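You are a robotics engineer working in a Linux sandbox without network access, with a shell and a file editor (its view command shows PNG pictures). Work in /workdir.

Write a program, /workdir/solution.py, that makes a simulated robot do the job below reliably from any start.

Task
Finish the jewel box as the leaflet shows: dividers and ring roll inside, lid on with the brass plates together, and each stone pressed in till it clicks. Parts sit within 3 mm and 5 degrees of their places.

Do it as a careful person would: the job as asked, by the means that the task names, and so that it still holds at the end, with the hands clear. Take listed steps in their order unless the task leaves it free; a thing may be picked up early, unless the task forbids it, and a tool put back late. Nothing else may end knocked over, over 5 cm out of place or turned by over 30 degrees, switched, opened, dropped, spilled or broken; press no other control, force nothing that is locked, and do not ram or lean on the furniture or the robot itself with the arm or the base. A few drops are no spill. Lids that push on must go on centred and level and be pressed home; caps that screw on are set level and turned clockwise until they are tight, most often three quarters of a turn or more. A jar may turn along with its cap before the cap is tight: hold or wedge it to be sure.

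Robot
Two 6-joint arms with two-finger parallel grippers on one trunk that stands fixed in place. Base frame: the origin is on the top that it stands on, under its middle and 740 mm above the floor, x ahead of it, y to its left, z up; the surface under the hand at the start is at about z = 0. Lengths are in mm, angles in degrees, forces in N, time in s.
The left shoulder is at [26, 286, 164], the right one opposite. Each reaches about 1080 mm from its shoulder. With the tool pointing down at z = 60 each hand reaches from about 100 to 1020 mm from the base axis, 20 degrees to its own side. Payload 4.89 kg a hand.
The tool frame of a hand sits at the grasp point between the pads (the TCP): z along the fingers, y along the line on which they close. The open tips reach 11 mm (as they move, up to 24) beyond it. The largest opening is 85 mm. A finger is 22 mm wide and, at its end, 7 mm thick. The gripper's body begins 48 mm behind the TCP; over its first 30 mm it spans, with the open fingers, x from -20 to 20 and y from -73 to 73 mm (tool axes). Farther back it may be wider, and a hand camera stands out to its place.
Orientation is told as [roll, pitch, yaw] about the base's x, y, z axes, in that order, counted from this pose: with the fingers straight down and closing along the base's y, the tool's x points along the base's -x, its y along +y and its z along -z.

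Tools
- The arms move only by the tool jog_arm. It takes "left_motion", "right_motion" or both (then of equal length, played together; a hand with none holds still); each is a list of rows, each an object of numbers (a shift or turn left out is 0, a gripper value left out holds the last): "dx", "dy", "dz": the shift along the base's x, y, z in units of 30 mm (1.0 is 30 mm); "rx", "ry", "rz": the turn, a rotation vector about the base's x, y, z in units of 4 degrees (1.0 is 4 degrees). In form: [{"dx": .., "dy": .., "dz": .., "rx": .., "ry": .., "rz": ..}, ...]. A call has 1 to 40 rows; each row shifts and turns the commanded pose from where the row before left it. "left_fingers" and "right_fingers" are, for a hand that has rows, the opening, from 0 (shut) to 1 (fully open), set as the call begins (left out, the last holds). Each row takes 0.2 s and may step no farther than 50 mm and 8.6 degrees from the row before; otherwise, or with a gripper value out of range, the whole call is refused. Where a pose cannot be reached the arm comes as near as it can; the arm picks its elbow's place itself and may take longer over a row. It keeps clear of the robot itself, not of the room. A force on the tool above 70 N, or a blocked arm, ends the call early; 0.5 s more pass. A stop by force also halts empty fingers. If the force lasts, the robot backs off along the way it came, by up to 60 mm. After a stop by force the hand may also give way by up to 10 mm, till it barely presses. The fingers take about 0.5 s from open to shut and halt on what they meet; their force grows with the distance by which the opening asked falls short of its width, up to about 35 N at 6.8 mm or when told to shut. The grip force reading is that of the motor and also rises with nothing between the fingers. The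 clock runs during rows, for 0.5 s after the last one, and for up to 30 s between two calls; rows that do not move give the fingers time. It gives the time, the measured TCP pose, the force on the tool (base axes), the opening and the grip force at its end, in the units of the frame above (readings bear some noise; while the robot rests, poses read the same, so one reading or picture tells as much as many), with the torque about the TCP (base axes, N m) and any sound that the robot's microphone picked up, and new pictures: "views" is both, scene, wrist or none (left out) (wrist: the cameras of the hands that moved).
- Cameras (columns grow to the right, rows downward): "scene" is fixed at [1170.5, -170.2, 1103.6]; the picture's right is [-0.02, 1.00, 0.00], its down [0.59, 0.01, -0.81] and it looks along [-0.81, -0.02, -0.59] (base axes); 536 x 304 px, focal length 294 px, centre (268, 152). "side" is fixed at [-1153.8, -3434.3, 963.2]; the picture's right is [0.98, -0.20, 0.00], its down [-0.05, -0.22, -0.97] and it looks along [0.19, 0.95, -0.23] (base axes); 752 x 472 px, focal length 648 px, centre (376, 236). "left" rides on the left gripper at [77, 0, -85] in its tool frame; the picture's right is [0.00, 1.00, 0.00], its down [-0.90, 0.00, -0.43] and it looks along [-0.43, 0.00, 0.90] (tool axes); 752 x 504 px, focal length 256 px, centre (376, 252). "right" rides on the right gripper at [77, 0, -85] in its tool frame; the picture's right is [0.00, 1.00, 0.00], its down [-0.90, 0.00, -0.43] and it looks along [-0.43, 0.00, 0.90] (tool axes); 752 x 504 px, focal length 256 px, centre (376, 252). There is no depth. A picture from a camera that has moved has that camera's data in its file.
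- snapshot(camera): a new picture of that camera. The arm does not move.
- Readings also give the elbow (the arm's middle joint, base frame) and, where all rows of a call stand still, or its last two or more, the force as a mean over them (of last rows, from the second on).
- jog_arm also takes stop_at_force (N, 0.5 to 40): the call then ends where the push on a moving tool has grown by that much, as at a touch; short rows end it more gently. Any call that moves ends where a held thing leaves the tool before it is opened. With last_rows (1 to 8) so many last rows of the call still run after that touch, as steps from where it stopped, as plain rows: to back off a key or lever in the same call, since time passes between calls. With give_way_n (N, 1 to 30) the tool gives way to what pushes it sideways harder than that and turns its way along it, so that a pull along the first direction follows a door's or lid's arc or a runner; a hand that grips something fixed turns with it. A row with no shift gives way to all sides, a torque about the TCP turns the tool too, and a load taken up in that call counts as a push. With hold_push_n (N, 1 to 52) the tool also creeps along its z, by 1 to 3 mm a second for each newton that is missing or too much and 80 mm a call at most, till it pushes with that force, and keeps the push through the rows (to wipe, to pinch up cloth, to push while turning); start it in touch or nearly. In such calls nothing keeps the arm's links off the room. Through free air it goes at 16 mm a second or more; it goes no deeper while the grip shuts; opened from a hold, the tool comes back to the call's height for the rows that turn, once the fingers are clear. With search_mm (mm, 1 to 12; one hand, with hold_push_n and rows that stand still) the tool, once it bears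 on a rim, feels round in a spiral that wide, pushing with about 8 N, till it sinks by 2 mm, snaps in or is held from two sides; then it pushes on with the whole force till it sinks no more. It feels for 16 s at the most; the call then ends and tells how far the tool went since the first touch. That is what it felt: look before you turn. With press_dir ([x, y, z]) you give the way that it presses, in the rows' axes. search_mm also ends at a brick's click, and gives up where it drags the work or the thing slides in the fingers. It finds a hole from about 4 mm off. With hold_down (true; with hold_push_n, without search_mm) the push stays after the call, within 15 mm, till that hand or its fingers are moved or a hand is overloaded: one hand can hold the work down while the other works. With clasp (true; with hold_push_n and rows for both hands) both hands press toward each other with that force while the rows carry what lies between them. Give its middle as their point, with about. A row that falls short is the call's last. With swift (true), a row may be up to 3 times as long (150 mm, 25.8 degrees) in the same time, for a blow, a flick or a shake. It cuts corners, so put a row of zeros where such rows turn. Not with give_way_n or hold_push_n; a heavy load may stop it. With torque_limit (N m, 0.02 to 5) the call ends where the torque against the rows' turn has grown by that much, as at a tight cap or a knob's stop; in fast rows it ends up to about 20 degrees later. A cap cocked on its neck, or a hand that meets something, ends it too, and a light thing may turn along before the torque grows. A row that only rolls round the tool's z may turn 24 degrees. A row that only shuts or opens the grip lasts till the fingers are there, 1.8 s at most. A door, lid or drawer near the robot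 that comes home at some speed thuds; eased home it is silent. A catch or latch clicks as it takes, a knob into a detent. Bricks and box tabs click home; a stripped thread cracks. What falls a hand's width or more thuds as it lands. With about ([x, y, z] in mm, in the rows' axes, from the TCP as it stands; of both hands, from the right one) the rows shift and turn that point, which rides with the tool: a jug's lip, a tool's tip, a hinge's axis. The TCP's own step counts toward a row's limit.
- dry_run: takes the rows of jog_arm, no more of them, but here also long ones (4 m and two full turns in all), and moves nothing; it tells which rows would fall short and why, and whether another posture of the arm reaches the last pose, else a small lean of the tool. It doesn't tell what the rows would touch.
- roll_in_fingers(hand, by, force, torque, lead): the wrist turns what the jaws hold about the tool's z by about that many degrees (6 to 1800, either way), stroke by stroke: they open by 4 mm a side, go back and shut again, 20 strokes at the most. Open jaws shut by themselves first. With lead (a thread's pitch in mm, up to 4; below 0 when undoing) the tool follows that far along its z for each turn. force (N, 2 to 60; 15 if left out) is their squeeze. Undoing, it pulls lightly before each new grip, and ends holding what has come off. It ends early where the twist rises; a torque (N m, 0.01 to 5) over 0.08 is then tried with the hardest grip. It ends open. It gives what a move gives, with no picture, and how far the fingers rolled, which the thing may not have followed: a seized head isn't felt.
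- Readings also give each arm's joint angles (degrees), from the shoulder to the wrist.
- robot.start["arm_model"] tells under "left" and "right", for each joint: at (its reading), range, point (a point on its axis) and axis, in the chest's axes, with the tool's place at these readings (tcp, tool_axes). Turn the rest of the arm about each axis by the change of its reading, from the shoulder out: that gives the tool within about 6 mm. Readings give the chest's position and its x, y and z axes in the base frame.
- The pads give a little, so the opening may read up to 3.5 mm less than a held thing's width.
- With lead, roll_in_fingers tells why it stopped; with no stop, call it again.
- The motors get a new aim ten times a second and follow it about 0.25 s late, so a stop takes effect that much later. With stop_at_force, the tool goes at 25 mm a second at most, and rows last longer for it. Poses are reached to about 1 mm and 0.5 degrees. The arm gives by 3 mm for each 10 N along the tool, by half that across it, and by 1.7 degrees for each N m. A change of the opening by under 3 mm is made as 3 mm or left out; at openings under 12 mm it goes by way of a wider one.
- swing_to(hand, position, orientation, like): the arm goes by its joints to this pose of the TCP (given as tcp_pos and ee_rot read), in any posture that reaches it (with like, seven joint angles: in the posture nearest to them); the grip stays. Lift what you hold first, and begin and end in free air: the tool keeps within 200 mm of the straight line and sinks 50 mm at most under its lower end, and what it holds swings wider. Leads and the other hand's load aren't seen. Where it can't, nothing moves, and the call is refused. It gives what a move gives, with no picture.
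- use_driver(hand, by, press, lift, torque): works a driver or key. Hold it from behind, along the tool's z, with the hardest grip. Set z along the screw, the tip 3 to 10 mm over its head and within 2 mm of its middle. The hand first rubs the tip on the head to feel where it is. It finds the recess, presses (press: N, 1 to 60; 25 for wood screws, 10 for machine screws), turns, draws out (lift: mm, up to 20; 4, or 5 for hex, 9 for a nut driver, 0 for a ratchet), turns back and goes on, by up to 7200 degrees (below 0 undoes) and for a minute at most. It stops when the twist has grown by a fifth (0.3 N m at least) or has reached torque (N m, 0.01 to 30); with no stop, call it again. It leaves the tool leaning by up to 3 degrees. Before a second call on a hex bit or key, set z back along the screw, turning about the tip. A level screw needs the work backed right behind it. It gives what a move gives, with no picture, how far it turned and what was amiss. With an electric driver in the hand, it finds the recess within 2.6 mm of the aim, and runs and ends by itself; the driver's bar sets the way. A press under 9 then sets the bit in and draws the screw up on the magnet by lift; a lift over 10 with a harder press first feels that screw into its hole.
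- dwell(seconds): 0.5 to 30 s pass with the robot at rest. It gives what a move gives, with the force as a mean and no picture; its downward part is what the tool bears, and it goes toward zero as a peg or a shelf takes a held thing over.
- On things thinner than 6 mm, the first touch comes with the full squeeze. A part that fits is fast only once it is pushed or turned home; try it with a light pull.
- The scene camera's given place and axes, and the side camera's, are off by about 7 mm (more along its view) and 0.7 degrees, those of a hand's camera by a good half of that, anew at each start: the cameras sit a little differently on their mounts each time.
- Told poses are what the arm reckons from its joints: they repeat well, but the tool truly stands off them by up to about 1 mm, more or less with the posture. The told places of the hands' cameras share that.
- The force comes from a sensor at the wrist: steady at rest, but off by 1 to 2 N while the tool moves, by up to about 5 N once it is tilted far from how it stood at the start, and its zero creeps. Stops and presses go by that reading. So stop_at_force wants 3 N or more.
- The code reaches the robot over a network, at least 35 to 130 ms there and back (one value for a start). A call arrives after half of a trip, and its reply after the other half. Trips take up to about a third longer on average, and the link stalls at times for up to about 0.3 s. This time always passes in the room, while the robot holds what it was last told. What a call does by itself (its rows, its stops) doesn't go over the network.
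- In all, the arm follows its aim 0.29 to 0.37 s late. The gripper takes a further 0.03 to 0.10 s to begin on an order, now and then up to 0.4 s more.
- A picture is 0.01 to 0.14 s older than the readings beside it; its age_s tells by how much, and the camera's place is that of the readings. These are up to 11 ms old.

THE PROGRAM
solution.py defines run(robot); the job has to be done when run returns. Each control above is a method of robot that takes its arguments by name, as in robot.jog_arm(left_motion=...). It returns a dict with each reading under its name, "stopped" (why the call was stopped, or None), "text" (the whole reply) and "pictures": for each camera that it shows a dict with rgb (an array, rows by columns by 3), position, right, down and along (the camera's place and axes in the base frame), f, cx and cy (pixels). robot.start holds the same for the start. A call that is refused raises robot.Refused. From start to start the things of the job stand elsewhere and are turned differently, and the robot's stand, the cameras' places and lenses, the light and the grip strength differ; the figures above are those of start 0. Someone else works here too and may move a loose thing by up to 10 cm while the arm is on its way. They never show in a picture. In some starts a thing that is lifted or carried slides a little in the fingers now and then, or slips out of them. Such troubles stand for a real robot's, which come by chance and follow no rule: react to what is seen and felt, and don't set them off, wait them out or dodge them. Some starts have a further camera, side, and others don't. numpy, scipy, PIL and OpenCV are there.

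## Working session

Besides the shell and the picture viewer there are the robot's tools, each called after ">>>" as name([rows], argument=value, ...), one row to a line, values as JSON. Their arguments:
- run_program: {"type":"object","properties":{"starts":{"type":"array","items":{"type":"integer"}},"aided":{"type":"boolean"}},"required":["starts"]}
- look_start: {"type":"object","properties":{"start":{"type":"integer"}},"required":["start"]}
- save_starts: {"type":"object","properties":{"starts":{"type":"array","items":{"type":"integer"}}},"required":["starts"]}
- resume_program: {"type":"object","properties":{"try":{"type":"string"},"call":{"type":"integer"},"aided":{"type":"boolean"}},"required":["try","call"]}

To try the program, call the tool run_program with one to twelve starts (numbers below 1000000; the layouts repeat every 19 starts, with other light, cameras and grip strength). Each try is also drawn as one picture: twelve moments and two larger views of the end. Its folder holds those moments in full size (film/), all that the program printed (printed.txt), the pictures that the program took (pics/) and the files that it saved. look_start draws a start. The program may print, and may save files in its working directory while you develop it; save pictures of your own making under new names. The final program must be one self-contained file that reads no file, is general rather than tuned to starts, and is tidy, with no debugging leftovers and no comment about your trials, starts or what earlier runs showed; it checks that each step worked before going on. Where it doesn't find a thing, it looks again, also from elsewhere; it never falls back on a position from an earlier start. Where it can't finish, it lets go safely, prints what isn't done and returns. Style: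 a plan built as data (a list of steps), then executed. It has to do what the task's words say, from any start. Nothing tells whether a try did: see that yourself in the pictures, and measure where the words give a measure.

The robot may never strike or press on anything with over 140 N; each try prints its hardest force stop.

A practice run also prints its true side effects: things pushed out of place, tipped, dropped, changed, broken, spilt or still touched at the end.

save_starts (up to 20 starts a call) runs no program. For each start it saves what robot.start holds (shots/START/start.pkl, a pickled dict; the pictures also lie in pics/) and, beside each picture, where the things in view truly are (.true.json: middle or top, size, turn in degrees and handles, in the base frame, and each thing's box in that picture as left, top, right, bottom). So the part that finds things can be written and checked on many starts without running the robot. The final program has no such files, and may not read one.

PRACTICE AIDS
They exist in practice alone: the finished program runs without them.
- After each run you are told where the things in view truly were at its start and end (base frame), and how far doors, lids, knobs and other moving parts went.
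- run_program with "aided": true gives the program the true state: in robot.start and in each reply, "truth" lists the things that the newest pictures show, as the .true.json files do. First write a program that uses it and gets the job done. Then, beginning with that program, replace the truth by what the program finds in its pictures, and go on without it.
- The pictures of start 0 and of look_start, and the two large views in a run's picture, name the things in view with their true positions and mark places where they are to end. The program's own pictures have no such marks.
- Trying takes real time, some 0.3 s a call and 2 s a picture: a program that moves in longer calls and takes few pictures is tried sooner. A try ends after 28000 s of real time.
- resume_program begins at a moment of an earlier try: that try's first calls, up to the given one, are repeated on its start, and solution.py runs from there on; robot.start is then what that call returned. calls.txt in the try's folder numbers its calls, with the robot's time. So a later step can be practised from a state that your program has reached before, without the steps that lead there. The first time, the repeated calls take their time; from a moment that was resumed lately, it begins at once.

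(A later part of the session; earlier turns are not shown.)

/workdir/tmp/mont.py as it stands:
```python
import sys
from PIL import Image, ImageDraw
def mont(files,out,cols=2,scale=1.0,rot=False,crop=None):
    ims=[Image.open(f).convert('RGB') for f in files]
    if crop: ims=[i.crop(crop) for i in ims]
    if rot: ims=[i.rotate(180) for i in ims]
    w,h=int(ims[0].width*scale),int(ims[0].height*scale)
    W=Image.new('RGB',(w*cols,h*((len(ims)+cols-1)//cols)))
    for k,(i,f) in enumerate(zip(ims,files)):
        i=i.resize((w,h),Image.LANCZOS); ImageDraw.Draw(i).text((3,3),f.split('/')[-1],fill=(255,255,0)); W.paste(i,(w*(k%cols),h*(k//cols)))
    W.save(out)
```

>>> run_program(starts=[10,11,12,13,14,15,16,17,18], aided=true)

```text
start 10: the program ran to its end; ended at 23 s after 16 calls; force stops 0; side effects: none; picture: runs/004_start10/film.png
truly, at the start (base frame, mm): jewel box middle [170.0, 86.0, 21.0], turned 21.0 degrees; short divider middle [363.0, 221.0, 17.0], turned -75.0 degrees; long divider middle [413.0, 235.0, 17.0], turned -75.0 degrees; ring roll middle [230.0, 267.0, 12.0], turned 41.0 degrees; jewel box lid middle [342.0, 33.0, 23.0], turned -91.0 degrees; oval stone middle [458.0, -153.0, 8.0], turned 129.0 degrees; oval stone middle [351.0, -295.0, 11.0], turned 156.0 degrees; square stone middle [377.0, -382.0, 7.0], turned 94.0 degrees; leaflet middle [611.0, -65.0, 133.0], turned -88.0 degrees; stone board middle [305.0, -192.0, 3.0], turned -91.0 degrees; divider rack middle [388.0, 228.0, 6.0], turned -75.0 degrees
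truly, at the end (base frame, mm): jewel box middle [170.0, 86.0, 21.0], turned 21.0 degrees; short divider middle [363.0, 221.0, 17.0], turned -75.0 degrees; long divider middle [413.0, 235.0, 17.0], turned -75.0 degrees; ring roll middle [230.0, 267.0, 12.0], turned 41.0 degrees; jewel box lid middle [342.0, 33.0, 23.0], turned -91.0 degrees; oval stone middle [458.0, -153.0, 8.0], turned 129.0 degrees; oval stone middle [351.0, -295.0, 11.0], turned 156.0 degrees; round stone middle [237.0, -266.0, 11.0], turned -42.0 degrees; round stone middle [179.0, -349.0, 8.0], turned -91.0 degrees; square stone middle [377.0, -382.0, 7.0], turned 94.0 degrees; square stone middle [205.0, -54.0, 7.0], turned -128.0 degrees; divider rack middle [388.0, 228.0, 6.0], turned -75.0 degrees; scrap tray middle [415.0, -640.0, 11.0], turned -90.0 degrees; cracked bead middle [285.0, -680.0, 15.0], turned -90.0 degrees; candle cup middle [355.0, -840.0, 189.0], turned -90.0 degrees; drip pan middle [355.0, -840.0, 170.0], turned -90.0 degrees

start 11: the program ran to its end; ended at 23 s after 16 calls; force stops 0; side effects: none; picture: runs/004_start11/film.png
truly, at the start (base frame, mm): jewel box middle [161.0, 128.0, 21.0], turned 3.0 degrees; short divider middle [267.0, 293.0, 17.0], turned -72.0 degrees; long divider middle [317.0, 309.0, 17.0], turned -72.0 degrees; ring roll middle [384.0, 123.0, 12.0], turned -41.0 degrees; jewel box lid middle [377.0, -51.0, 23.0], turned -112.0 degrees; oval stone middle [101.0, -33.0, 8.0], turned -170.0 degrees; round stone middle [348.0, -215.0, 8.0], turned 76.0 degrees; round stone middle [426.0, 240.0, 8.0], turned -50.0 degrees; square stone middle [101.0, -164.0, 7.0], turned 171.0 degrees; leaflet middle [567.0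, 130.0, 133.0], turned -90.0 degrees; divider rack middle [292.0, 301.0, 6.0], turned -72.0 degrees
truly, at the end (base frame, mm): jewel box middle [161.0, 128.0, 21.0], turned 3.0 degrees; short divider middle [267.0, 293.0, 17.0], turned -72.0 degrees; long divider middle [317.0, 309.0, 17.0], turned -72.0 degrees; ring roll middle [384.0, 123.0, 12.0], turned -41.0 degrees; jewel box lid middle [377.0, -51.0, 23.0], turned -112.0 degrees; oval stone middle [101.0, -33.0, 8.0], turned -170.0 degrees; oval stone middle [98.0, -236.0, 8.0], turned 53.0 degrees; round stone middle [348.0, -215.0, 8.0], turned 76.0 degrees; round stone middle [426.0, 240.0, 8.0], turned -50.0 degrees; square stone middle [101.0, -164.0, 7.0], turned 171.0 degrees; square stone middle [62.0, -104.0, 7.0], turned 5.0 degrees; candle cup middle [305.0, -690.0, 189.0], turned -90.0 degrees; drip pan middle [305.0, -690.0, 170.0], turned -90.0 degrees; purple cone bead middle [305.0, -690.0, 153.0], turned -90.0 degrees; scrap tray middle [365.0, -490.0, 11.0], turned -90.0 degrees; divider rack middle [292.0, 301.0, 6.0], turned -72.0 degrees

start 12: the program ran to its end; ended at 22 s after 16 calls; force stops 0; side effects: none; picture: runs/004_start12/film.png
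truly, at the start (base frame, mm): jewel box middle [193.0, 265.0, 21.0], turned 158.0 degrees; short divider middle [395.0, 210.0, 17.0], turned -93.0 degrees; long divider middle [447.0, 208.0, 17.0], turned -93.0 degrees; ring roll middle [173.0, 92.0, 12.0], turned 121.0 degrees; jewel box lid middle [430.0, -320.0, 23.0], turned 109.0 degrees; oval stone middle [417.0, -51.0, 8.0], turned -32.0 degrees; oval stone middle [318.0, 54.0, 8.0], turned -133.0 degrees; round stone middle [230.0, -21.0, 8.0], turned 46.0 degrees; square stone middle [344.0, 105.0, 7.0], turned 58.0 degrees; square stone middle [274.0, -9.0, 7.0], turned -142.0 degrees; leaflet middle [617.0, 30.0, 133.0], turned -90.0 degrees; divider rack middle [421.0, 209.0, 6.0], turned -93.0 degrees
truly, at the end (base frame, mm): jewel box middle [193.0, 265.0, 21.0], turned 158.0 degrees; short divider middle [395.0, 210.0, 17.0], turned -93.0 degrees; long divider middle [447.0, 208.0, 17.0], turned -93.0 degrees; ring roll middle [173.0, 92.0, 12.0], turned 121.0 degrees; jewel box lid middle [430.0, -320.0, 23.0], turned 109.0 degrees; oval stone middle [417.0, -51.0, 8.0], turned -32.0 degrees; oval stone middle [318.0, 54.0, 8.0], turned -133.0 degrees; round stone middle [215.0, -241.0, 14.0], turned -63.0 degrees; round stone middle [230.0, -21.0, 8.0], turned 46.0 degrees; square stone middle [344.0, 105.0, 7.0], turned 58.0 degrees; square stone middle [274.0, -9.0, 7.0], turned -142.0 degrees; scrap tray middle [415.0, -590.0, 11.0], turned -90.0 degrees; candle cup middle [355.0, -790.0, 189.0], turned -90.0 degrees; divider rack middle [421.0, 209.0, 6.0], turned -93.0 degrees; drip pan middle [355.0, -790.0, 170.0], turned -90.0 degrees; purple cone bead middle [355.0, -790.0, 153.0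], turned -90.0 degrees

start 13: the program ran to its end; ended at 23 s after 16 calls; force stops 0; side effects: none; picture: runs/004_start13/film.png
truly, at the start (base frame, mm): jewel box middle [240.0, 153.0, 21.0], turned 81.0 degrees; short divider middle [314.0, 346.0, 17.0], turned -91.0 degrees; long divider middle [366.0, 344.0, 17.0], turned -91.0 degrees; ring roll middle [355.0, 111.0, 12.0], turned 93.0 degrees; jewel box lid middle [319.0, -146.0, 23.0], turned -87.0 degrees; oval stone middle [35.0, 99.0, 8.0], turned 131.0 degrees; oval stone middle [237.0, 20.0, 8.0], turned 106.0 degrees; leaflet middle [505.0, 106.0, 133.0], turned -88.0 degrees; divider rack middle [340.0, 345.0, 6.0], turned -91.0 degrees
truly, at the end (base frame, mm): jewel box middle [240.0, 153.0, 21.0], turned 81.0 degrees; short divider middle [314.0, 346.0, 17.0], turned -91.0 degrees; long divider middle [366.0, 344.0, 17.0], turned -91.0 degrees; ring roll middle [355.0, 111.0, 12.0], turned 93.0 degrees; jewel box lid middle [319.0, -146.0, 23.0], turned -87.0 degrees; oval stone middle [35.0, 99.0, 8.0], turned 131.0 degrees; oval stone middle [237.0, 20.0, 8.0], turned 106.0 degrees; round stone middle [226.0, -87.0, 14.0], turned 16.0 degrees; round stone middle [127.0, -304.0, 8.0], turned 53.0 degrees; square stone middle [172.0, -213.0, 13.0], turned -104.0 degrees; square stone middle [44.0, -88.0, 7.0], turned 135.0 degrees; divider rack middle [340.0, 345.0, 6.0], turned -91.0 degrees; scrap tray middle [315.0, -540.0, 11.0], turned -90.0 degrees; candle cup middle [255.0, -740.0, 189.0], turned -90.0 degrees; drip pan middle [255.0, -740.0, 170.0], turned -90.0 degrees; purple cone bead middle [255.0, -740.0, 153.0], turned -90.0 degrees

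start 14: the program ran to its end; ended at 23 s after 16 calls; force stops 0; side effects: none; picture: runs/004_start14/film.png
truly, at the start (base frame, mm): jewel box middle [355.0, 75.0, 21.0], turned 76.0 degrees; short divider middle [365.0, 235.0, 17.0], turned -54.0 degrees; long divider middle [407.0, 265.0, 17.0], turned -54.0 degrees; ring roll middle [514.0, 279.0, 12.0], turned 14.0 degrees; jewel box lid middle [431.0, -140.0, 23.0], turned -91.0 degrees; oval stone middle [173.0, -351.0, 8.0], turned 163.0 degrees; oval stone middle [314.0, -82.0, 12.0], turned -46.0 degrees; round stone middle [182.0, -6.0, 8.0], turned -179.0 degrees; round stone middle [116.0, -249.0, 8.0], turned 56.0 degrees; square stone middle [243.0, -14.0, 7.0], turned 9.0 degrees; square stone middle [138.0, -171.0, 7.0], turned 41.0 degrees; leaflet middle [610.0, 20.0, 133.0], turned -90.0 degrees; divider rack middle [386.0, 250.0, 6.0], turned -54.0 degrees; scrap tray middle [415.0, -590.0, 11.0], turned -90.0 degrees; stone board middle [266.0, -178.0, 3.0], turned -90.0 degrees
truly, at the end (base frame, mm): jewel box middle [355.0, 75.0, 21.0], turned 76.0 degrees; short divider middle [365.0, 235.0, 17.0], turned -54.0 degrees; long divider middle [407.0, 265.0, 17.0], turned -54.0 degrees; ring roll middle [514.0, 279.0, 12.0], turned 14.0 degrees; jewel box lid middle [431.0, -140.0, 23.0], turned -91.0 degrees; oval stone middle [173.0, -351.0, 8.0], turned 163.0 degrees; oval stone middle [314.0, -82.0, 12.0], turned -46.0 degrees; round stone middle [182.0, -6.0, 8.0], turned -179.0 degrees; round stone middle [116.0, -249.0, 8.0], turned 56.0 degrees; square stone middle [243.0, -14.0, 7.0], turned 9.0 degrees; square stone middle [138.0, -171.0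, 7.0], turned 41.0 degrees; scrap tray middle [415.0, -590.0, 11.0], turned -90.0 degrees; divider rack middle [386.0, 250.0, 6.0], turned -54.0 degrees; candle cup middle [355.0, -790.0, 189.0], turned -90.0 degrees; drip pan middle [355.0, -790.0, 170.0], turned -90.0 degrees; purple cone bead middle [355.0, -790.0, 153.0], turned -90.0 degrees

start 15: the program ran to its end; ended at 22 s after 16 calls; force stops 0; side effects: none; picture: runs/004_start15/film.png
truly, at the start (base frame, mm): jewel box middle [237.0, 135.0, 21.0], turned -103.0 degrees; short divider middle [375.0, 270.0, 17.0], turned -55.0 degrees; long divider middle [418.0, 300.0, 17.0], turned -55.0 degrees; ring roll middle [222.0, 299.0, 12.0], turned -143.0 degrees; jewel box lid middle [174.0, -28.0, 23.0], turned -178.0 degrees; oval stone middle [475.0, 28.0, 8.0], turned 164.0 degrees; oval stone middle [350.0, -318.0, 8.0], turned 76.0 degrees; round stone middle [362.0, -15.0, 8.0], turned -70.0 degrees; square stone middle [408.0, -204.0, 7.0], turned 86.0 degrees; square stone middle [395.0, -165.0, 7.0], turned -148.0 degrees; leaflet middle [617.0, 30.0, 133.0], turned -90.0 degrees; divider rack middle [396.0, 285.0, 6.0], turned -55.0 degrees; stone board middle [273.0, -190.0, 3.0], turned -90.0 degrees
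truly, at the end (base frame, mm): jewel box middle [237.0, 135.0, 21.0], turned -103.0 degrees; short divider middle [375.0, 270.0, 17.0], turned -55.0 degrees; long divider middle [418.0, 300.0, 17.0], turned -55.0 degrees; ring roll middle [222.0, 299.0, 12.0], turned -143.0 degrees; jewel box lid middle [174.0, -28.0, 23.0], turned -178.0 degrees; oval stone middle [475.0, 28.0, 8.0], turned 164.0 degrees; oval stone middle [350.0, -318.0, 8.0], turned 76.0 degrees; round stone middle [362.0, -15.0, 8.0], turned -70.0 degrees; round stone middle [154.0, -152.0, 8.0], turned 149.0 degrees; square stone middle [408.0, -204.0, 7.0], turned 86.0 degrees; square stone middle [395.0, -165.0, 7.0], turned -148.0 degrees; divider rack middle [396.0, 285.0, 6.0], turned -55.0 degrees; scrap tray middle [415.0, -590.0, 11.0], turned -90.0 degrees; candle cup middle [355.0, -790.0, 189.0], turned -90.0 degrees; drip pan middle [355.0, -790.0, 170.0], turned -90.0 degrees; purple cone bead middle [355.0, -790.0, 153.0], turned -90.0 degrees

start 16: the program ran to its end; ended at 22 s after 16 calls; force stops 0; side effects: none; picture: runs/004_start16/film.png
truly, at the start (base frame, mm): jewel box middle [247.0, 65.0, 21.0], turned -93.0 degrees; short divider middle [359.0, 161.0, 17.0], turned -81.0 degrees; long divider middle [411.0, 169.0, 17.0], turned -81.0 degrees; ring roll middle [87.0, 265.0, 12.0], turned -73.0 degrees; jewel box lid middle [380.0, -319.0, 23.0], turned 83.0 degrees; oval stone middle [192.0, -353.0, 8.0], turned -48.0 degrees; round stone middle [353.0, -83.0, 8.0], turned -53.0 degrees; round stone middle [393.0, 42.0, 8.0], turned -4.0 degrees; leaflet middle [565.0, -91.0, 133.0], turned -89.0 degrees; divider rack middle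 [385.0, 165.0, 6.0], turned -81.0 degrees; stone board middle [223.0, -240.0, 3.0], turned -90.0 degrees; scrap tray middle [365.0, -640.0, 11.0], turned -90.0 degrees
truly, at the end (base frame, mm): jewel box middle [247.0, 65.0, 21.0], turned -93.0 degrees; short divider middle [359.0, 161.0, 17.0], turned -81.0 degrees; long divider middle [411.0, 169.0, 17.0], turned -81.0 degrees; ring roll middle [87.0, 265.0, 12.0], turned -73.0 degrees; jewel box lid middle [380.0, -319.0, 23.0], turned 83.0 degrees; oval stone middle [192.0, -353.0, 8.0], turned -48.0 degrees; oval stone middle [86.0, -90.0, 8.0], turned -94.0 degrees; round stone middle [353.0, -83.0, 8.0], turned -53.0 degrees; round stone middle [393.0, 42.0, 8.0], turned -4.0 degrees; square stone middle [225.0, -75.0, 7.0], turned -176.0 degrees; square stone middle [37.0, -230.0, 7.0], turned -26.0 degrees; scrap tray middle [365.0, -640.0, 11.0], turned -90.0 degrees; divider rack middle [385.0, 165.0, 6.0], turned -81.0 degrees; candle cup middle [305.0, -840.0, 189.0], turned -90.0 degrees; cracked bead middle [235.0, -680.0, 15.0], turned -90.0 degrees; drip pan middle [305.0, -840.0, 170.0], turned -90.0 degrees

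start 17: the program ran to its end; ended at 21 s after 16 calls; force stops 0; side effects: none; picture: runs/004_start17/film.png
truly, at the start (base frame, mm): jewel box middle [252.0, 30.0, 21.0], turned 133.0 degrees; short divider middle [392.0, 276.0, 17.0], turned -125.0 degrees; long divider middle [434.0, 246.0, 17.0], turned -125.0 degrees; ring roll middle [200.0, 311.0, 12.0], turned -20.0 degrees; jewel box lid middle [470.0, -305.0, 23.0], turned 120.0 degrees; oval stone middle [388.0, -164.0, 8.0], turned -110.0 degrees; oval stone middle [281.0, -350.0, 8.0], turned 133.0 degrees; round stone middle [439.0, 48.0, 8.0], turned 77.0 degrees; round stone middle [336.0, -305.0, 8.0], turned 125.0 degrees; square stone middle [384.0, 71.0, 7.0], turned -179.0 degrees; square stone middle [416.0, -1.0, 7.0], turned 28.0 degrees; leaflet middle [610.0, 54.0, 133.0], turned -89.0 degrees; divider rack middle [413.0, 261.0, 6.0], turned -125.0 degrees; scrap tray middle [415.0, -590.0, 11.0], turned -90.0 degrees; stone board middle [273.0, -190.0, 3.0], turned -90.0 degrees
truly, at the end (base frame, mm): jewel box middle [252.0, 30.0, 21.0], turned 133.0 degrees; short divider middle [392.0, 276.0, 17.0], turned -125.0 degrees; long divider middle [434.0, 246.0, 17.0], turned -125.0 degrees; ring roll middle [200.0, 311.0, 12.0], turned -20.0 degrees; jewel box lid middle [470.0, -305.0, 23.0], turned 120.0 degrees; oval stone middle [388.0, -164.0, 8.0], turned -110.0 degrees; oval stone middle [281.0, -350.0, 8.0], turned 133.0 degrees; round stone middle [439.0, 48.0, 8.0], turned 77.0 degrees; round stone middle [336.0, -305.0, 8.0], turned 125.0 degrees; square stone middle [384.0, 71.0, 7.0], turned -179.0 degrees; square stone middle [416.0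, -1.0, 7.0], turned 28.0 degrees; divider rack middle [413.0, 261.0, 6.0], turned -125.0 degrees; scrap tray middle [415.0, -590.0, 11.0], turned -90.0 degrees; candle cup middle [355.0, -790.0, 189.0], turned -90.0 degrees; drip pan middle [355.0, -790.0, 170.0], turned -90.0 degrees; purple cone bead middle [355.0, -790.0, 153.0], turned -90.0 degrees

start 18: the program ran to its end; ended at 22 s after 16 calls; force stops 0; side effects: none; picture: runs/004_start18/film.png
truly, at the start (base frame, mm): jewel box middle [334.0, -52.0, 21.0], turned 89.0 degrees; short divider middle [365.0, 139.0, 17.0], turned -74.0 degrees; long divider middle [415.0, 153.0, 17.0], turned -74.0 degrees; ring roll middle [106.0, -88.0, 12.0], turned 65.0 degrees; jewel box lid middle [423.0, -348.0, 23.0], turned -82.0 degrees; oval stone middle [286.0, 115.0, 8.0], turned 173.0 degrees; oval stone middle [297.0, -461.0, 8.0], turned 30.0 degrees; round stone middle [222.0, -33.0, 8.0], turned 27.0 degrees; round stone middle [377.0, -180.0, 8.0], turned -114.0 degrees; square stone middle [174.0, -317.0, 13.0], turned 108.0 degrees; square stone middle [234.0, -119.0, 7.0], turned 148.0 degrees; leaflet middle [610.0, -79.0, 133.0], turned -89.0 degrees; scrap tray middle [415.0, -690.0, 11.0], turned -90.0 degrees; stone board middle [214.0, -268.0, 3.0], turned -92.0 degrees; cracked bead middle [285.0, -730.0, 15.0], turned -90.0 degrees; divider rack middle [390.0, 146.0, 6.0], turned -74.0 degrees
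truly, at the end (base frame, mm): jewel box middle [334.0, -52.0, 21.0], turned 89.0 degrees; short divider middle [365.0, 139.0, 17.0], turned -74.0 degrees; long divider middle [415.0, 153.0, 17.0], turned -74.0 degrees; ring roll middle [106.0, -88.0, 12.0], turned 65.0 degrees; jewel box lid middle [423.0, -348.0, 23.0], turned -82.0 degrees; oval stone middle [286.0, 115.0, 8.0], turned 173.0 degrees; oval stone middle [297.0, -461.0, 8.0], turned 30.0 degrees; round stone middle [222.0, -33.0, 8.0], turned 27.0 degrees; round stone middle [377.0, -180.0, 8.0], turned -114.0 degrees; square stone middle [174.0, -317.0, 13.0], turned 108.0 degrees; square stone middle [234.0, -119.0, 7.0], turned 148.0 degrees; scrap tray middle [415.0, -690.0, 11.0], turned -90.0 degrees; divider rack middle [390.0, 146.0, 6.0], turned -74.0 degrees; stone board middle [214.0, -268.0, 3.0], turned -92.0 degrees
```

```bash
cd /workdir/tmp
python3 -c "
import pickle,glob
from mont import *
T={}
for s in range(19):
    d=glob.glob(f'../runs/00[34]_start{s}')[0]
    sh=pickle.load(open(d+'/shots.pkl','rb'))
    tr={}
    for x in sh:
        for t in x['truth']: tr[(t['name'],tuple(t['centre']))]=t
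    T[s]=list(tr.values())
    print(s,[(t['name'][:6],t['centre'],t['tilt']) for t in T[s] if t['tilt']], sum('stone' in t['name'] and 'board' not in t['name'] for t in T[s]))
pickle.dump(T,open('truth.pkl','wb'))
f=sorted(glob.glob('../runs/004_start13/pics/0*_*t.png'))[2:]
mont(f,'a.png',3,0.85)
"
```

```text
0 [('round ', [339.0, -211.0, 11.0], 25)] 6
1 [('square', [212.0, -168.0, 7.0], 180)] 6
2 [] 6
3 [] 6
4 [] 6
5 [] 6
6 [] 6
7 [] 6
8 [] 6
9 [('oval s', [135.0, -136.0, 12.0], 18)] 6
10 [('oval s', [351.0, -295.0, 11.0], 13), ('round ', [237.0, -266.0, 11.0], 24)] 6
11 [] 6
12 [] 6
13 [] 6
14 [('oval s', [314.0, -82.0, 12.0], 20)] 6
15 [] 6
16 [] 6
17 [] 6
18 [] 6
```

View /workdir/tmp/a.png

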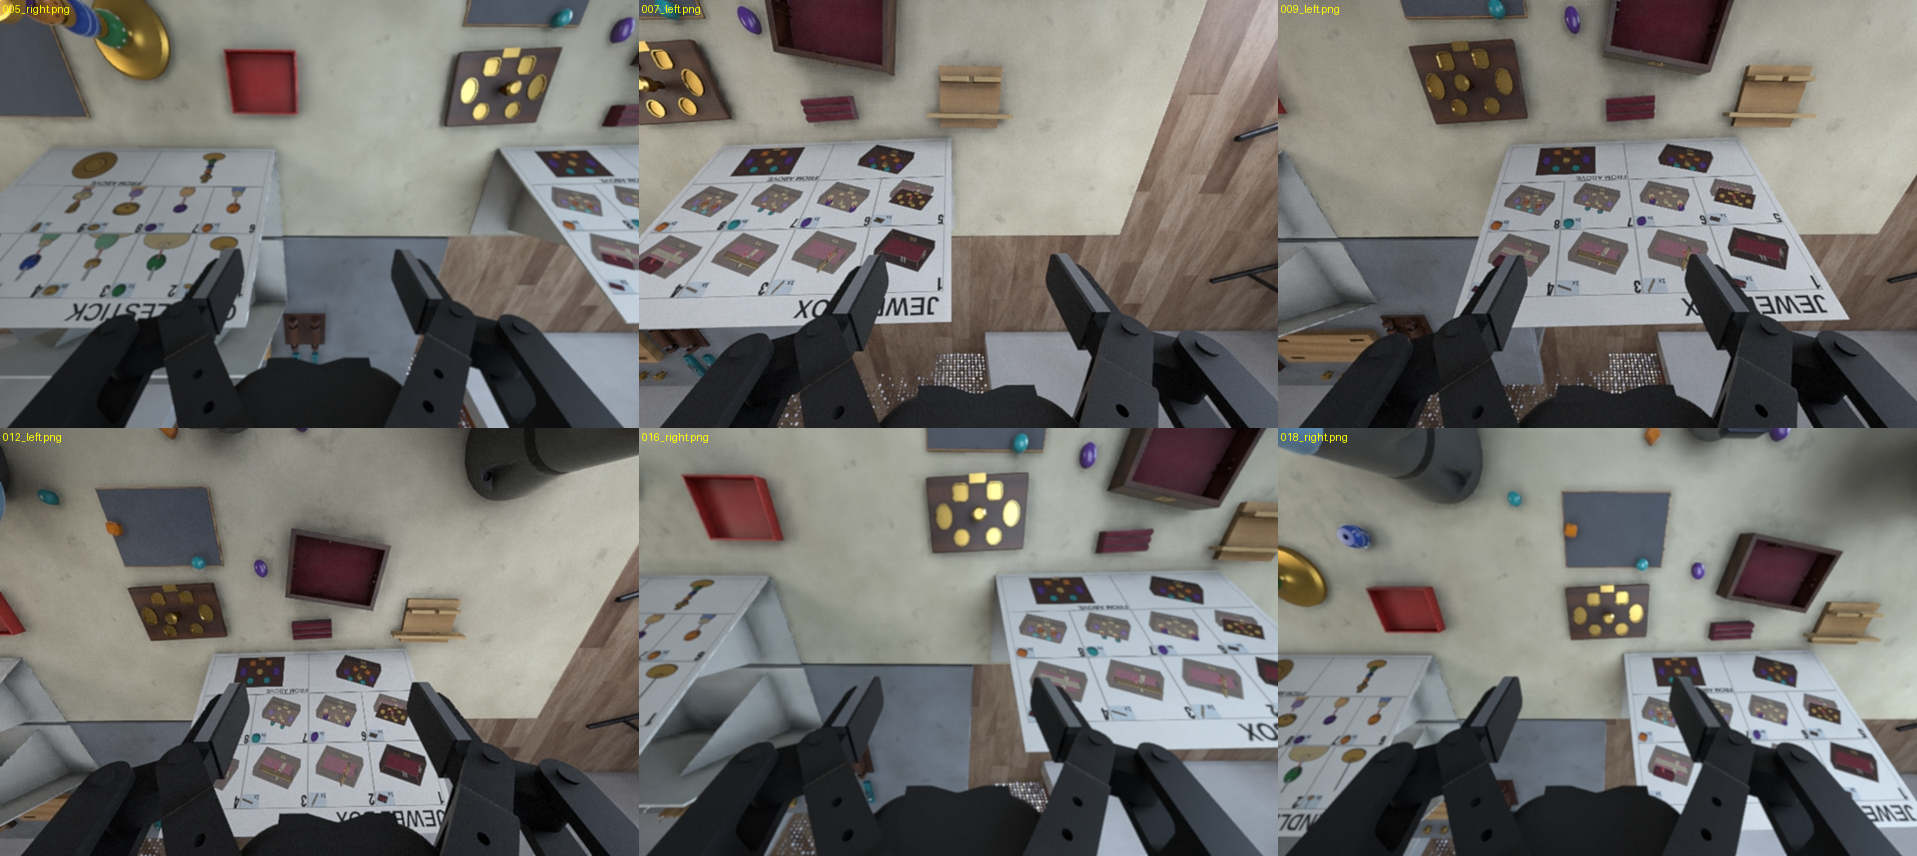

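```bash
cd /workdir/tmp; cat > dev.py <<'EOF'
import pickle,glob,numpy as np,cv2
from scipy.spatial.transform import Rotation as Rot
T=pickle.load(open('/workdir/tmp/truth.pkl','rb'))
def shots(s): return pickle.load(open(glob.glob(f'/workdir/runs/00[34]_start{s}')[0]+'/shots.pkl','rb'))
def proj(p,P):
    d=np.asarray(P,float)-p['position']; z=d@p['along']
    return np.stack([p['cx']+p['f']*(d@p['right'])/z,p['cy']+p['f']*(d@p['down'])/z],-1)
def rect(p,o,ex,ey,w,h,k):
    u,v=np.meshgrid(np.arange(int(w*k))/k,np.arange(int(h*k))/k)
    uv=proj(p,np.asarray(o)+u[...,None]*np.asarray(ex)+v[...,None]*np.asarray(ey)).astype(np.float32)-0.5
    return cv2.remap(p['rgb'],uv[...,0],uv[...,1],cv2.INTER_CUBIC)
def save(f,im): cv2.imwrite(f,np.ascontiguousarray(im[...,::-1]))
def grid(ims,c):
    ims=list(ims)
    while len(ims)%c: ims.append(np.zeros_like(ims[0]))
    return np.vstack([np.hstack(ims[i:i+c]) for i in range(0,len(ims),c)])
def Rz(a): return Rot.from_euler('z',a,degrees=True).as_matrix()
EOF
python3 -c "
from dev import *
ims=[]
for s in range(19):
    L=[t for t in T[s] if t['name']=='leaflet' and t['centre'][1]>-400][0]
    R=Rz(L['yaw']); c=np.array(L['centre']);c[2]=0
    sh=shots(s); x=min([x for x in sh if x['pic']['position'][0]>300],key=lambda x:abs(x['pic']['position'][1]-c[1]))
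    b=c+R@[-210,-96.5,0]; t=c+R@[-210,50,265]; e=(b-t); l=np.linalg.norm(e)
    ims.append(rect(x['pic'],t,R[:,0],e/l,420,300,0.92))
save('a.png',grid(ims,5))
"
```

```text
(no output)
```

View /workdir/tmp/a.png

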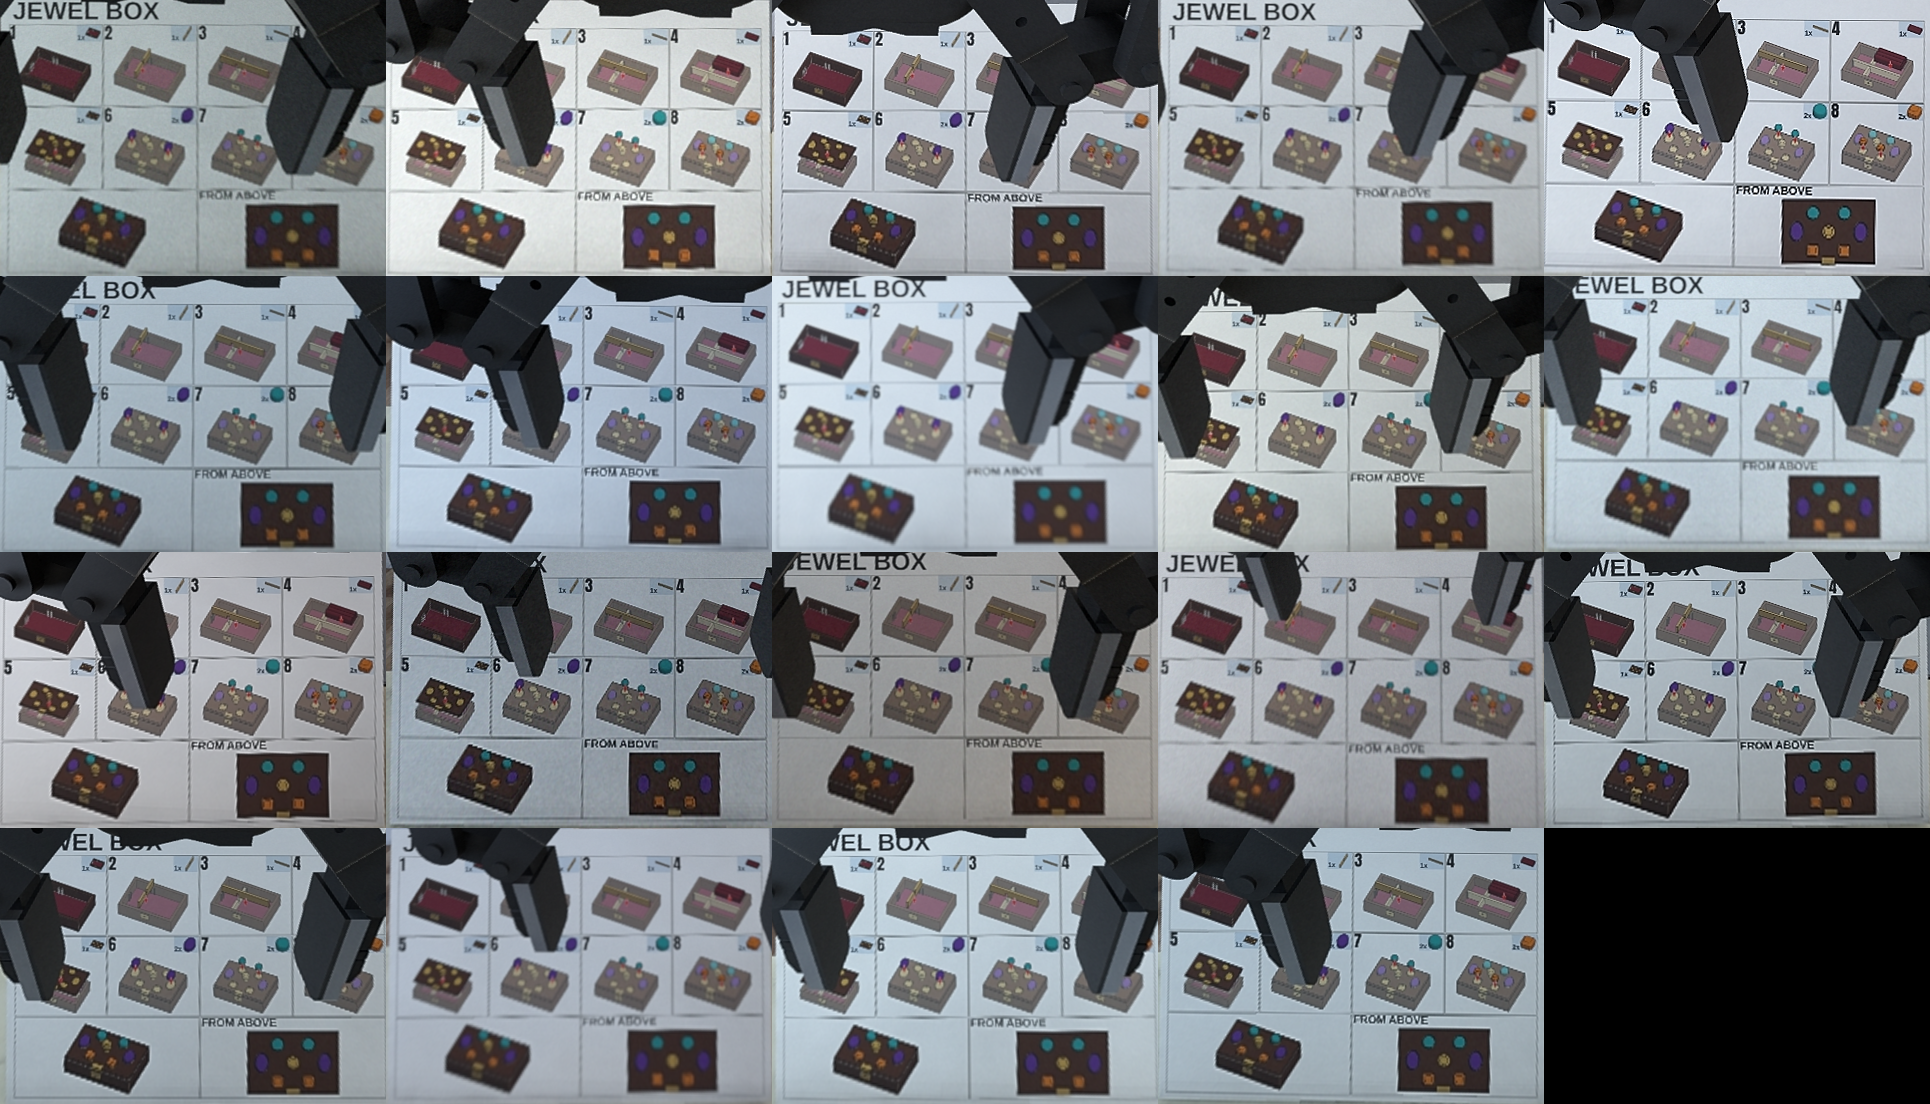

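```bash
cd /workdir; cat > tmp/explore_head.py <<'EOF'
import numpy as np, pickle
from scipy.spatial.transform import Rotation as Rot
R0=np.diag([-1.,1,-1])
def rot(rpy): return Rot.from_euler('xyz',rpy,degrees=True).as_matrix()@R0
def Rz(a): return Rot.from_euler('z',a,degrees=True).as_matrix()
class X:
    def __init__(s,robot):
        s.r=robot; s.st=dict(robot.start); s.shots=[]; s.truth={t['name']:t for t in robot.start.get('truth',[]) if t['centre'][1]>-520}; s.log=open('log.txt','w')
    def p(s,*a): print(*a,file=s.log,flush=True)
    def jog(s,**kw):
        r=s.r.jog_arm(**kw); s.st.update(r); return r
    def go(s,h,p,rpy,step=45,hold=2,f=None,**kw):
        st=s.st; p0=np.array(st[h+'_tcp_pos']); Ra=rot(st[h+'_ee_rot']); Rb=rot(rpy)
        d=np.array(p)-p0; w=Rot.from_matrix(Rb@Ra.T).as_rotvec(degrees=True)
        n=int(max(np.linalg.norm(d)/step,np.linalg.norm(w)/8))+1
        rows=[dict(zip(('dx','dy','dz','rx','ry','rz'),map(float,np.r_[d/n/30,w/n/4])))]*n+[{'dx':0.}]*hold
        if f is not None: kw[h+'_fingers']=f/85
        r=s.jog(**{h+'_motion':rows},**kw)
        s.p(h,np.round(p,1),np.round(rpy,1),'->',r[h+'_tcp_pos'],r[h+'_ee_rot'],r['stopped'],r[h+'_wrist_force'],r[h+'_width'],r[h+'_gripper_force'],r['t'],r.get('sound',''))
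        return r
    def grip(s,h,w,n=5):
        r=s.jog(**{h+'_motion':[{'dx':0.}]*n,h+'_fingers':w/85}); s.p('grip',w,r[h+'_width'],r[h+'_gripper_force'],r[h+'_wrist_force'],r['stopped']); return r
    def snap(s,h,tag):
        r=s.r.snapshot(camera=h); s.shots.append(dict(tag=tag,hand=h,pic=r['pictures'][h],truth=r.get('truth'),st={k:v for k,v in s.st.items() if k not in('pictures','truth','text')}))
        for t in r.get('truth',[]):
            if t['centre'][1]>-520: s.truth[t['name']]=t
    def up(s,h,z=340):
        p=list(s.st[h+'_tcp_pos']); p[2]=z; s.go(h,p,s.st[h+'_ee_rot'])
    def look(s,h,c,yaw,pitch,dist,tag,off=-8):
        R=rot([0,pitch,yaw]); a=np.radians(25.4+off); cam=np.array(c)-dist*R@[-np.sin(a),0,np.cos(a)]
        s.go(h,cam-R@[76.7,0,-84.8],[0,pitch,yaw]); s.snap(h,tag)
    def end(s): pickle.dump(s.shots,open('shots.pkl','wb'))
EOF
cp tmp/explore_head.py solution.py; cat >> solution.py <<'EOF'
def run(robot):
    x=X(robot); L,R='left','right'
    x.up(L); x.up(R); x.go(R,[450,-400,340],[0,0,0]); x.go(L,[400,200,300],[0,0,0])
    lf=x.truth['leaflet']; c=np.array(lf['centre']); c[2]=0; Q=Rz(lf['yaw'])
    for u in (155,-50,-150):
        x.look(L,c+Q@[u,10,195],0,-30,165,'leaf',off=-15)
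    x.go(L,[350,200,250],[0,0,0])
    b=np.array(x.truth['jewel box']['centre'],float)
    for yaw,pitch,d in [(0,0,190),(0,20,200),(-50,20,200),(-90,0,190),(-90,20,200),(-40,0,260),(40,0,190),(90,20,200),(90,0,190),(30,0,300)]:
        x.look(L,b,yaw,pitch,d,'box')
    b=np.array(x.truth['divider rack']['centre'],float)
    for yaw,pitch,d in [(30,0,200),(30,-15,175),(-10,0,175),(-60,10,175),(-20,-15,175),(60,0,175)]:
        x.look(L,b,yaw,pitch,d,'rack')
    x.up(L,200); x.go(L,[400,0,250],[0,0,0])
    b=np.array(x.truth['jewel box lid']['centre'],float); b[1]=b[1]
    x.go(L,[430,-140,250],[0,0,0])
    for yaw,pitch,d in [(0,0,180),(0,20,180),(-50,20,180),(-15,-20,180),(-90,0,180),(-40,0,240),(30,10,180)]:
        x.look(L,b,yaw,pitch,d,'lid')
    x.up(L,150)
    for n,b in (('oval',[428,-46,8]),('square',[447,74,7]),('round',[341,237,8])):
        x.go(L,b[:2]+[150],[0,0,0])
        for yaw,pitch,d in ([(14,0,150),(-76,0,150),(-76,-20,150),(-30,20,150)] if n!='square' else [(55,0,170),(-35,0,170),(-35,15,170)]):
            x.look(L,b,yaw,pitch,d,n,off=-3)
        x.up(L,150)
    x.go(L,[300,-10,150],[0,0,0])
    for w in (0,20,40,60,85):
        x.grip(L,w); x.go(L,[300,-40,40],[0,0,0]); x.snap(L,f'fingers{w}'); r=x.go(L,[300,-40,5],[0,0,0],step=2,stop_at_force=4,hold=0); x.go(L,[300,-40,40],[0,0,0])
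    x.p(r['text'])
    x.go(L,[300,-40,200],[0,0,0]); x.go(L,[330,100,160],[0,0,0])
    x.go(R,[330,-200,250],[0,0,0]); x.go(R,[330,-200,250],[0,0,90]); x.go(R,[330,-100,230],[0,-50,90]); x.snap(R,'grip')
    x.go(L,[330,100,160],[0,0,-90]);  x.snap(R,'grip'); x.grip(L,36);  x.snap(R,'grip'); x.grip(L,6);  x.snap(R,'grip')
    x.end()
EOF
```

```text
(no output)
```

>>> run_program(starts=[4], aided=true)

```text
start 4: the program ran to its end; ended at 179 s after 127 calls; force stops 0; side effects: none; picture: runs/005_start4/film.png
truly, at the start (base frame, mm): jewel box middle [335.0, 82.0, 21.0], turned -95.0 degrees; short divider middle [370.0, 347.0, 17.0], turned -59.0 degrees; long divider middle [414.0, 374.0, 17.0], turned -59.0 degrees; ring roll middle [171.0, 283.0, 12.0], turned -41.0 degrees; jewel box lid middle [564.0, -168.0, 23.0], turned 75.0 degrees; oval stone middle [428.0, -46.0, 8.0], turned 14.0 degrees; round stone middle [341.0, 237.0, 8.0], turned 32.0 degrees; square stone middle [447.0, 74.0, 7.0], turned 55.0 degrees; leaflet middle [596.0, 193.0, 133.0], turned -89.0 degrees; divider rack middle [392.0, 361.0, 6.0], turned -59.0 degrees; stone board middle [273.0, -140.0, 3.0], turned -90.0 degrees
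truly, at the end (base frame, mm): jewel box middle [336.0, 95.0, 21.0], turned -97.0 degrees; short divider middle [370.0, 347.0, 17.0], turned -59.0 degrees; long divider middle [414.0, 374.0, 17.0], turned -59.0 degrees; ring roll middle [171.0, 283.0, 12.0], turned -41.0 degrees; jewel box lid middle [564.0, -168.0, 23.0], turned 75.0 degrees; oval stone middle [428.0, -46.0, 8.0], turned 14.0 degrees; oval stone middle [213.0, 16.0, 8.0], turned -89.0 degrees; round stone middle [141.0, 46.0, 8.0], turned 24.0 degrees; square stone middle [447.0, 74.0, 7.0], turned 55.0 degrees; stone board middle [273.0, -140.0, 3.0], turned -90.0 degrees; leaflet middle [596.0, 193.0, 133.0], turned -89.0 degrees; divider rack middle [392.0, 361.0, 6.0], turned -59.0 degrees
```

```bash
cd /workdir; sed -n '1,9p' runs/005_start4/log.txt | cut -c1-170; echo ...; grep -n -A45 '^grip 0' runs/005_start4/log.txt | grep -v -e elbow -e right_ -e chest -e 40\] | cut -c1-220; cd tmp; python3 -c "
from dev import *
sh=pickle.load(open('../runs/005_start4/shots.pkl','rb'))
print([(i,x['tag'],[t['centre'] for t in x['truth'] if t['name']=='jewel box']) for i,x in enumerate(sh) if i>30])
ims=[cv2.resize(x['pic']['rgb'][::-1,::-1][180:450,200:550].copy(),None,fx=1.8,fy=1.8,interpolation=cv2.INTER_CUBIC) for x in sh[:3]]
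save('a.png',grid(ims,3))
save('b.png',grid([x['pic']['rgb'][:330,130:620] for x in sh[-4:]],4))
"
```

```text
left [558.5 429.2 340. ] [ 0.  -0.1  0.1] -> [558.7, 429.3, 339.9] [0.0, -0.1, 0.1] None [0.3, -0.4, 0.2] 85.1 0.2 1.4 
right [558.  -62.2 340. ] [ 0.1 -0.1 -0.1] -> [557.7, -62.3, 340.3] [0.1, -0.1, -0.1] None [0.8, -0.5, -0.3] 85.1 0.1 2.9 
right [ 450 -400  340] [0 0 0] -> [449.8, -400.0, 339.8] [0.0, -0.1, -0.1] None [-0.1, 0.4, 0.2] 85.1 0.0 5.6 
left [400 200 300] [0 0 0] -> [399.6, 199.8, 300.2] [0.0, -0.1, 0.1] None [0.5, 0.3, 0.1] 85.1 0.1 8.1 
left [610.6  38.2 285.6] [  0 -30   0] -> [610.4, 38.5, 285.6] [0.0, -29.9, 0.0] None [-0.3, 0.3, -0.6] 85.1 0.1 10.5 
left [607.  243.2 285.6] [  0 -30   0] -> [607.4, 243.3, 286.0] [0.0, -29.9, 0.0] None [0.0, -0.2, -0.7] 85.1 0.1 12.7 
left [605.3 343.2 285.6] [  0 -30   0] -> [605.0, 343.1, 285.2] [0.0, -29.9, 0.0] None [0.1, -0.1, -0.5] 85.1 0.1 14.4 
left [350 200 250] [0 0 0] -> [350.2, 200.4, 250.4] [-0.1, -0.2, 0.1] None [0.3, 0.0, 0.1] 85.1 0.2 17.0 
left [354.9  82.  117.5] [0 0 0] -> [355.0, 82.2, 117.3] [-0.1, -0.2, 0.1] None [0.0, 0.0, 0.4] 85.1 0.1 18.9 
...
54:grip 0 0.0 32.3 [0.0, 0.3, -0.1] None
56-left [300 -40   5] [0 0 0] -> [300.4, -40.2, 24.4] [0.2, -0.1, 0.4] stopped in row 11 (left hand): the force on the tool changed by as much as was asked; the commanded pose now lies on the row's line, as far along as 
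58-grip 20 20.0 0.0 [0.2, -0.1, -0.3] None
60-left [300 -40   5] [0 0 0] -> [299.9, -40.2, 30.4] [0.3, -0.1, -0.1] stopped in row 7 (left hand): the force on the tool changed by as much as was asked; the commanded pose now lies on the row's line, as far along as 
62-grip 40 40.0 0.1 [0.3, -0.3, -0.5] None
64-left [300 -40   5] [0 0 0] -> [299.9, -40.2, 28.8] [-0.1, -0.2, -0.1] stopped in row 8 (left hand): the force on the tool changed by as much as was asked; the commanded pose now lies on the row's line, as far along as
66-grip 60 59.9 0.0 [0.0, 0.0, -0.3] None
68-left [300 -40   5] [0 0 0] -> [300.0, -40.4, 25.4] [0.2, 0.2, -0.1] stopped in row 11 (left hand): the force on the tool changed by as much as was asked; the commanded pose now lies on the row's line, as far along as 
70-grip 85 84.7 0.0 [-0.5, -1.0, 0.0] None
72-left [300 -40   5] [0 0 0] -> [300.1, -39.7, 17.5] [-0.2, 0.2, -0.1] stopped in row 15 (left hand): the force on the tool changed by as much as was asked; the commanded pose now lies on the row's line, as far along as
74-t: 157.6
75-left_tcp_pos: [300.1, -39.7, 17.5]
76-left_ee_rot: [-0.2, 0.2, -0.1]
77-left_wrist_force: [-0.4, -1.1, 0.5]
78-left_moment: [0.03, 0.02, -0.04]
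79-left_width: 84.7
80-left_gripper_force: 0.0
81-left_joint angles: [47.3, 20.8, 0.0, 119.6, 140.4, 89.7, 47.2]
91-left joints allow a turn about the tool's z of: [220.0, -120.0]
94-stopped in row 15 (left hand): the force on the tool changed by as much as was asked; the commanded pose now lies on the row's line, as far along as the tool got
95-left [300 -40 200] [0 0 0] -> [300.2, -39.9, 200.1] [0.3, -0.1, -0.1] None [0.4, 0.0, -0.3] 84.7 0.0 160.9 
96-left [330 100 160] [0 0 0] -> [329.7, 99.9, 159.4] [0.0, 0.0, -0.2] None [0.6, -0.4, 0.3] 84.7 0.0 162.8 
97-right [ 330 -200  250] [0 0 0] -> [329.4, -199.9, 249.7] [0.1, -0.1, -0.1] None [-1.3, 0.2, -1.0] 85.1 0.0 165.2 
98-right [ 330 -200  250] [ 0  0 90] -> [330.4, -200.0, 249.4] [0.1, -0.1, 90.0] None [-0.1, 1.1, -0.1] 85.1 0.0 168.7 
99-right [ 330 -100  230] [  0 -50  90] -> [330.0, -99.6, 230.4] [-0.4, -49.8, 90.2] None [-4.2, 2.2, -0.6] 85.1 0.1 171.2 
[(31, 'square', [[335.0, 82.0, 21.0]]), (32, 'square', [[335.0, 82.0, 21.0]]), (33, 'round', [[335.0, 82.0, 21.0]]), (34, 'round', [[335.0, 82.0, 21.0]]), (35, 'round', [[335.0, 82.0, 21.0]]), (36, 'round', [[335.0, 82.0, 21.0]]), (37, 'fingers0', [[335.0, 82.0, 21.0]]), (38, 'fingers20', [[335.0, 82.0, 21.0]]), (39, 'fingers40', [[335.0, 82.0, 21.0]]), (40, 'fingers60', [[335.0, 82.0, 21.0]]), (41, 'fingers85', [[336.0, 94.0, 21.0]]), (42, 'grip', [[336.0, 95.0, 21.0]]), (43, 'grip', [[336.0, 95.0, 21.0]]), (44, 'grip', [[336.0, 95.0, 21.0]]), (45, 'grip', [[336.0, 95.0, 21.0]])]
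```

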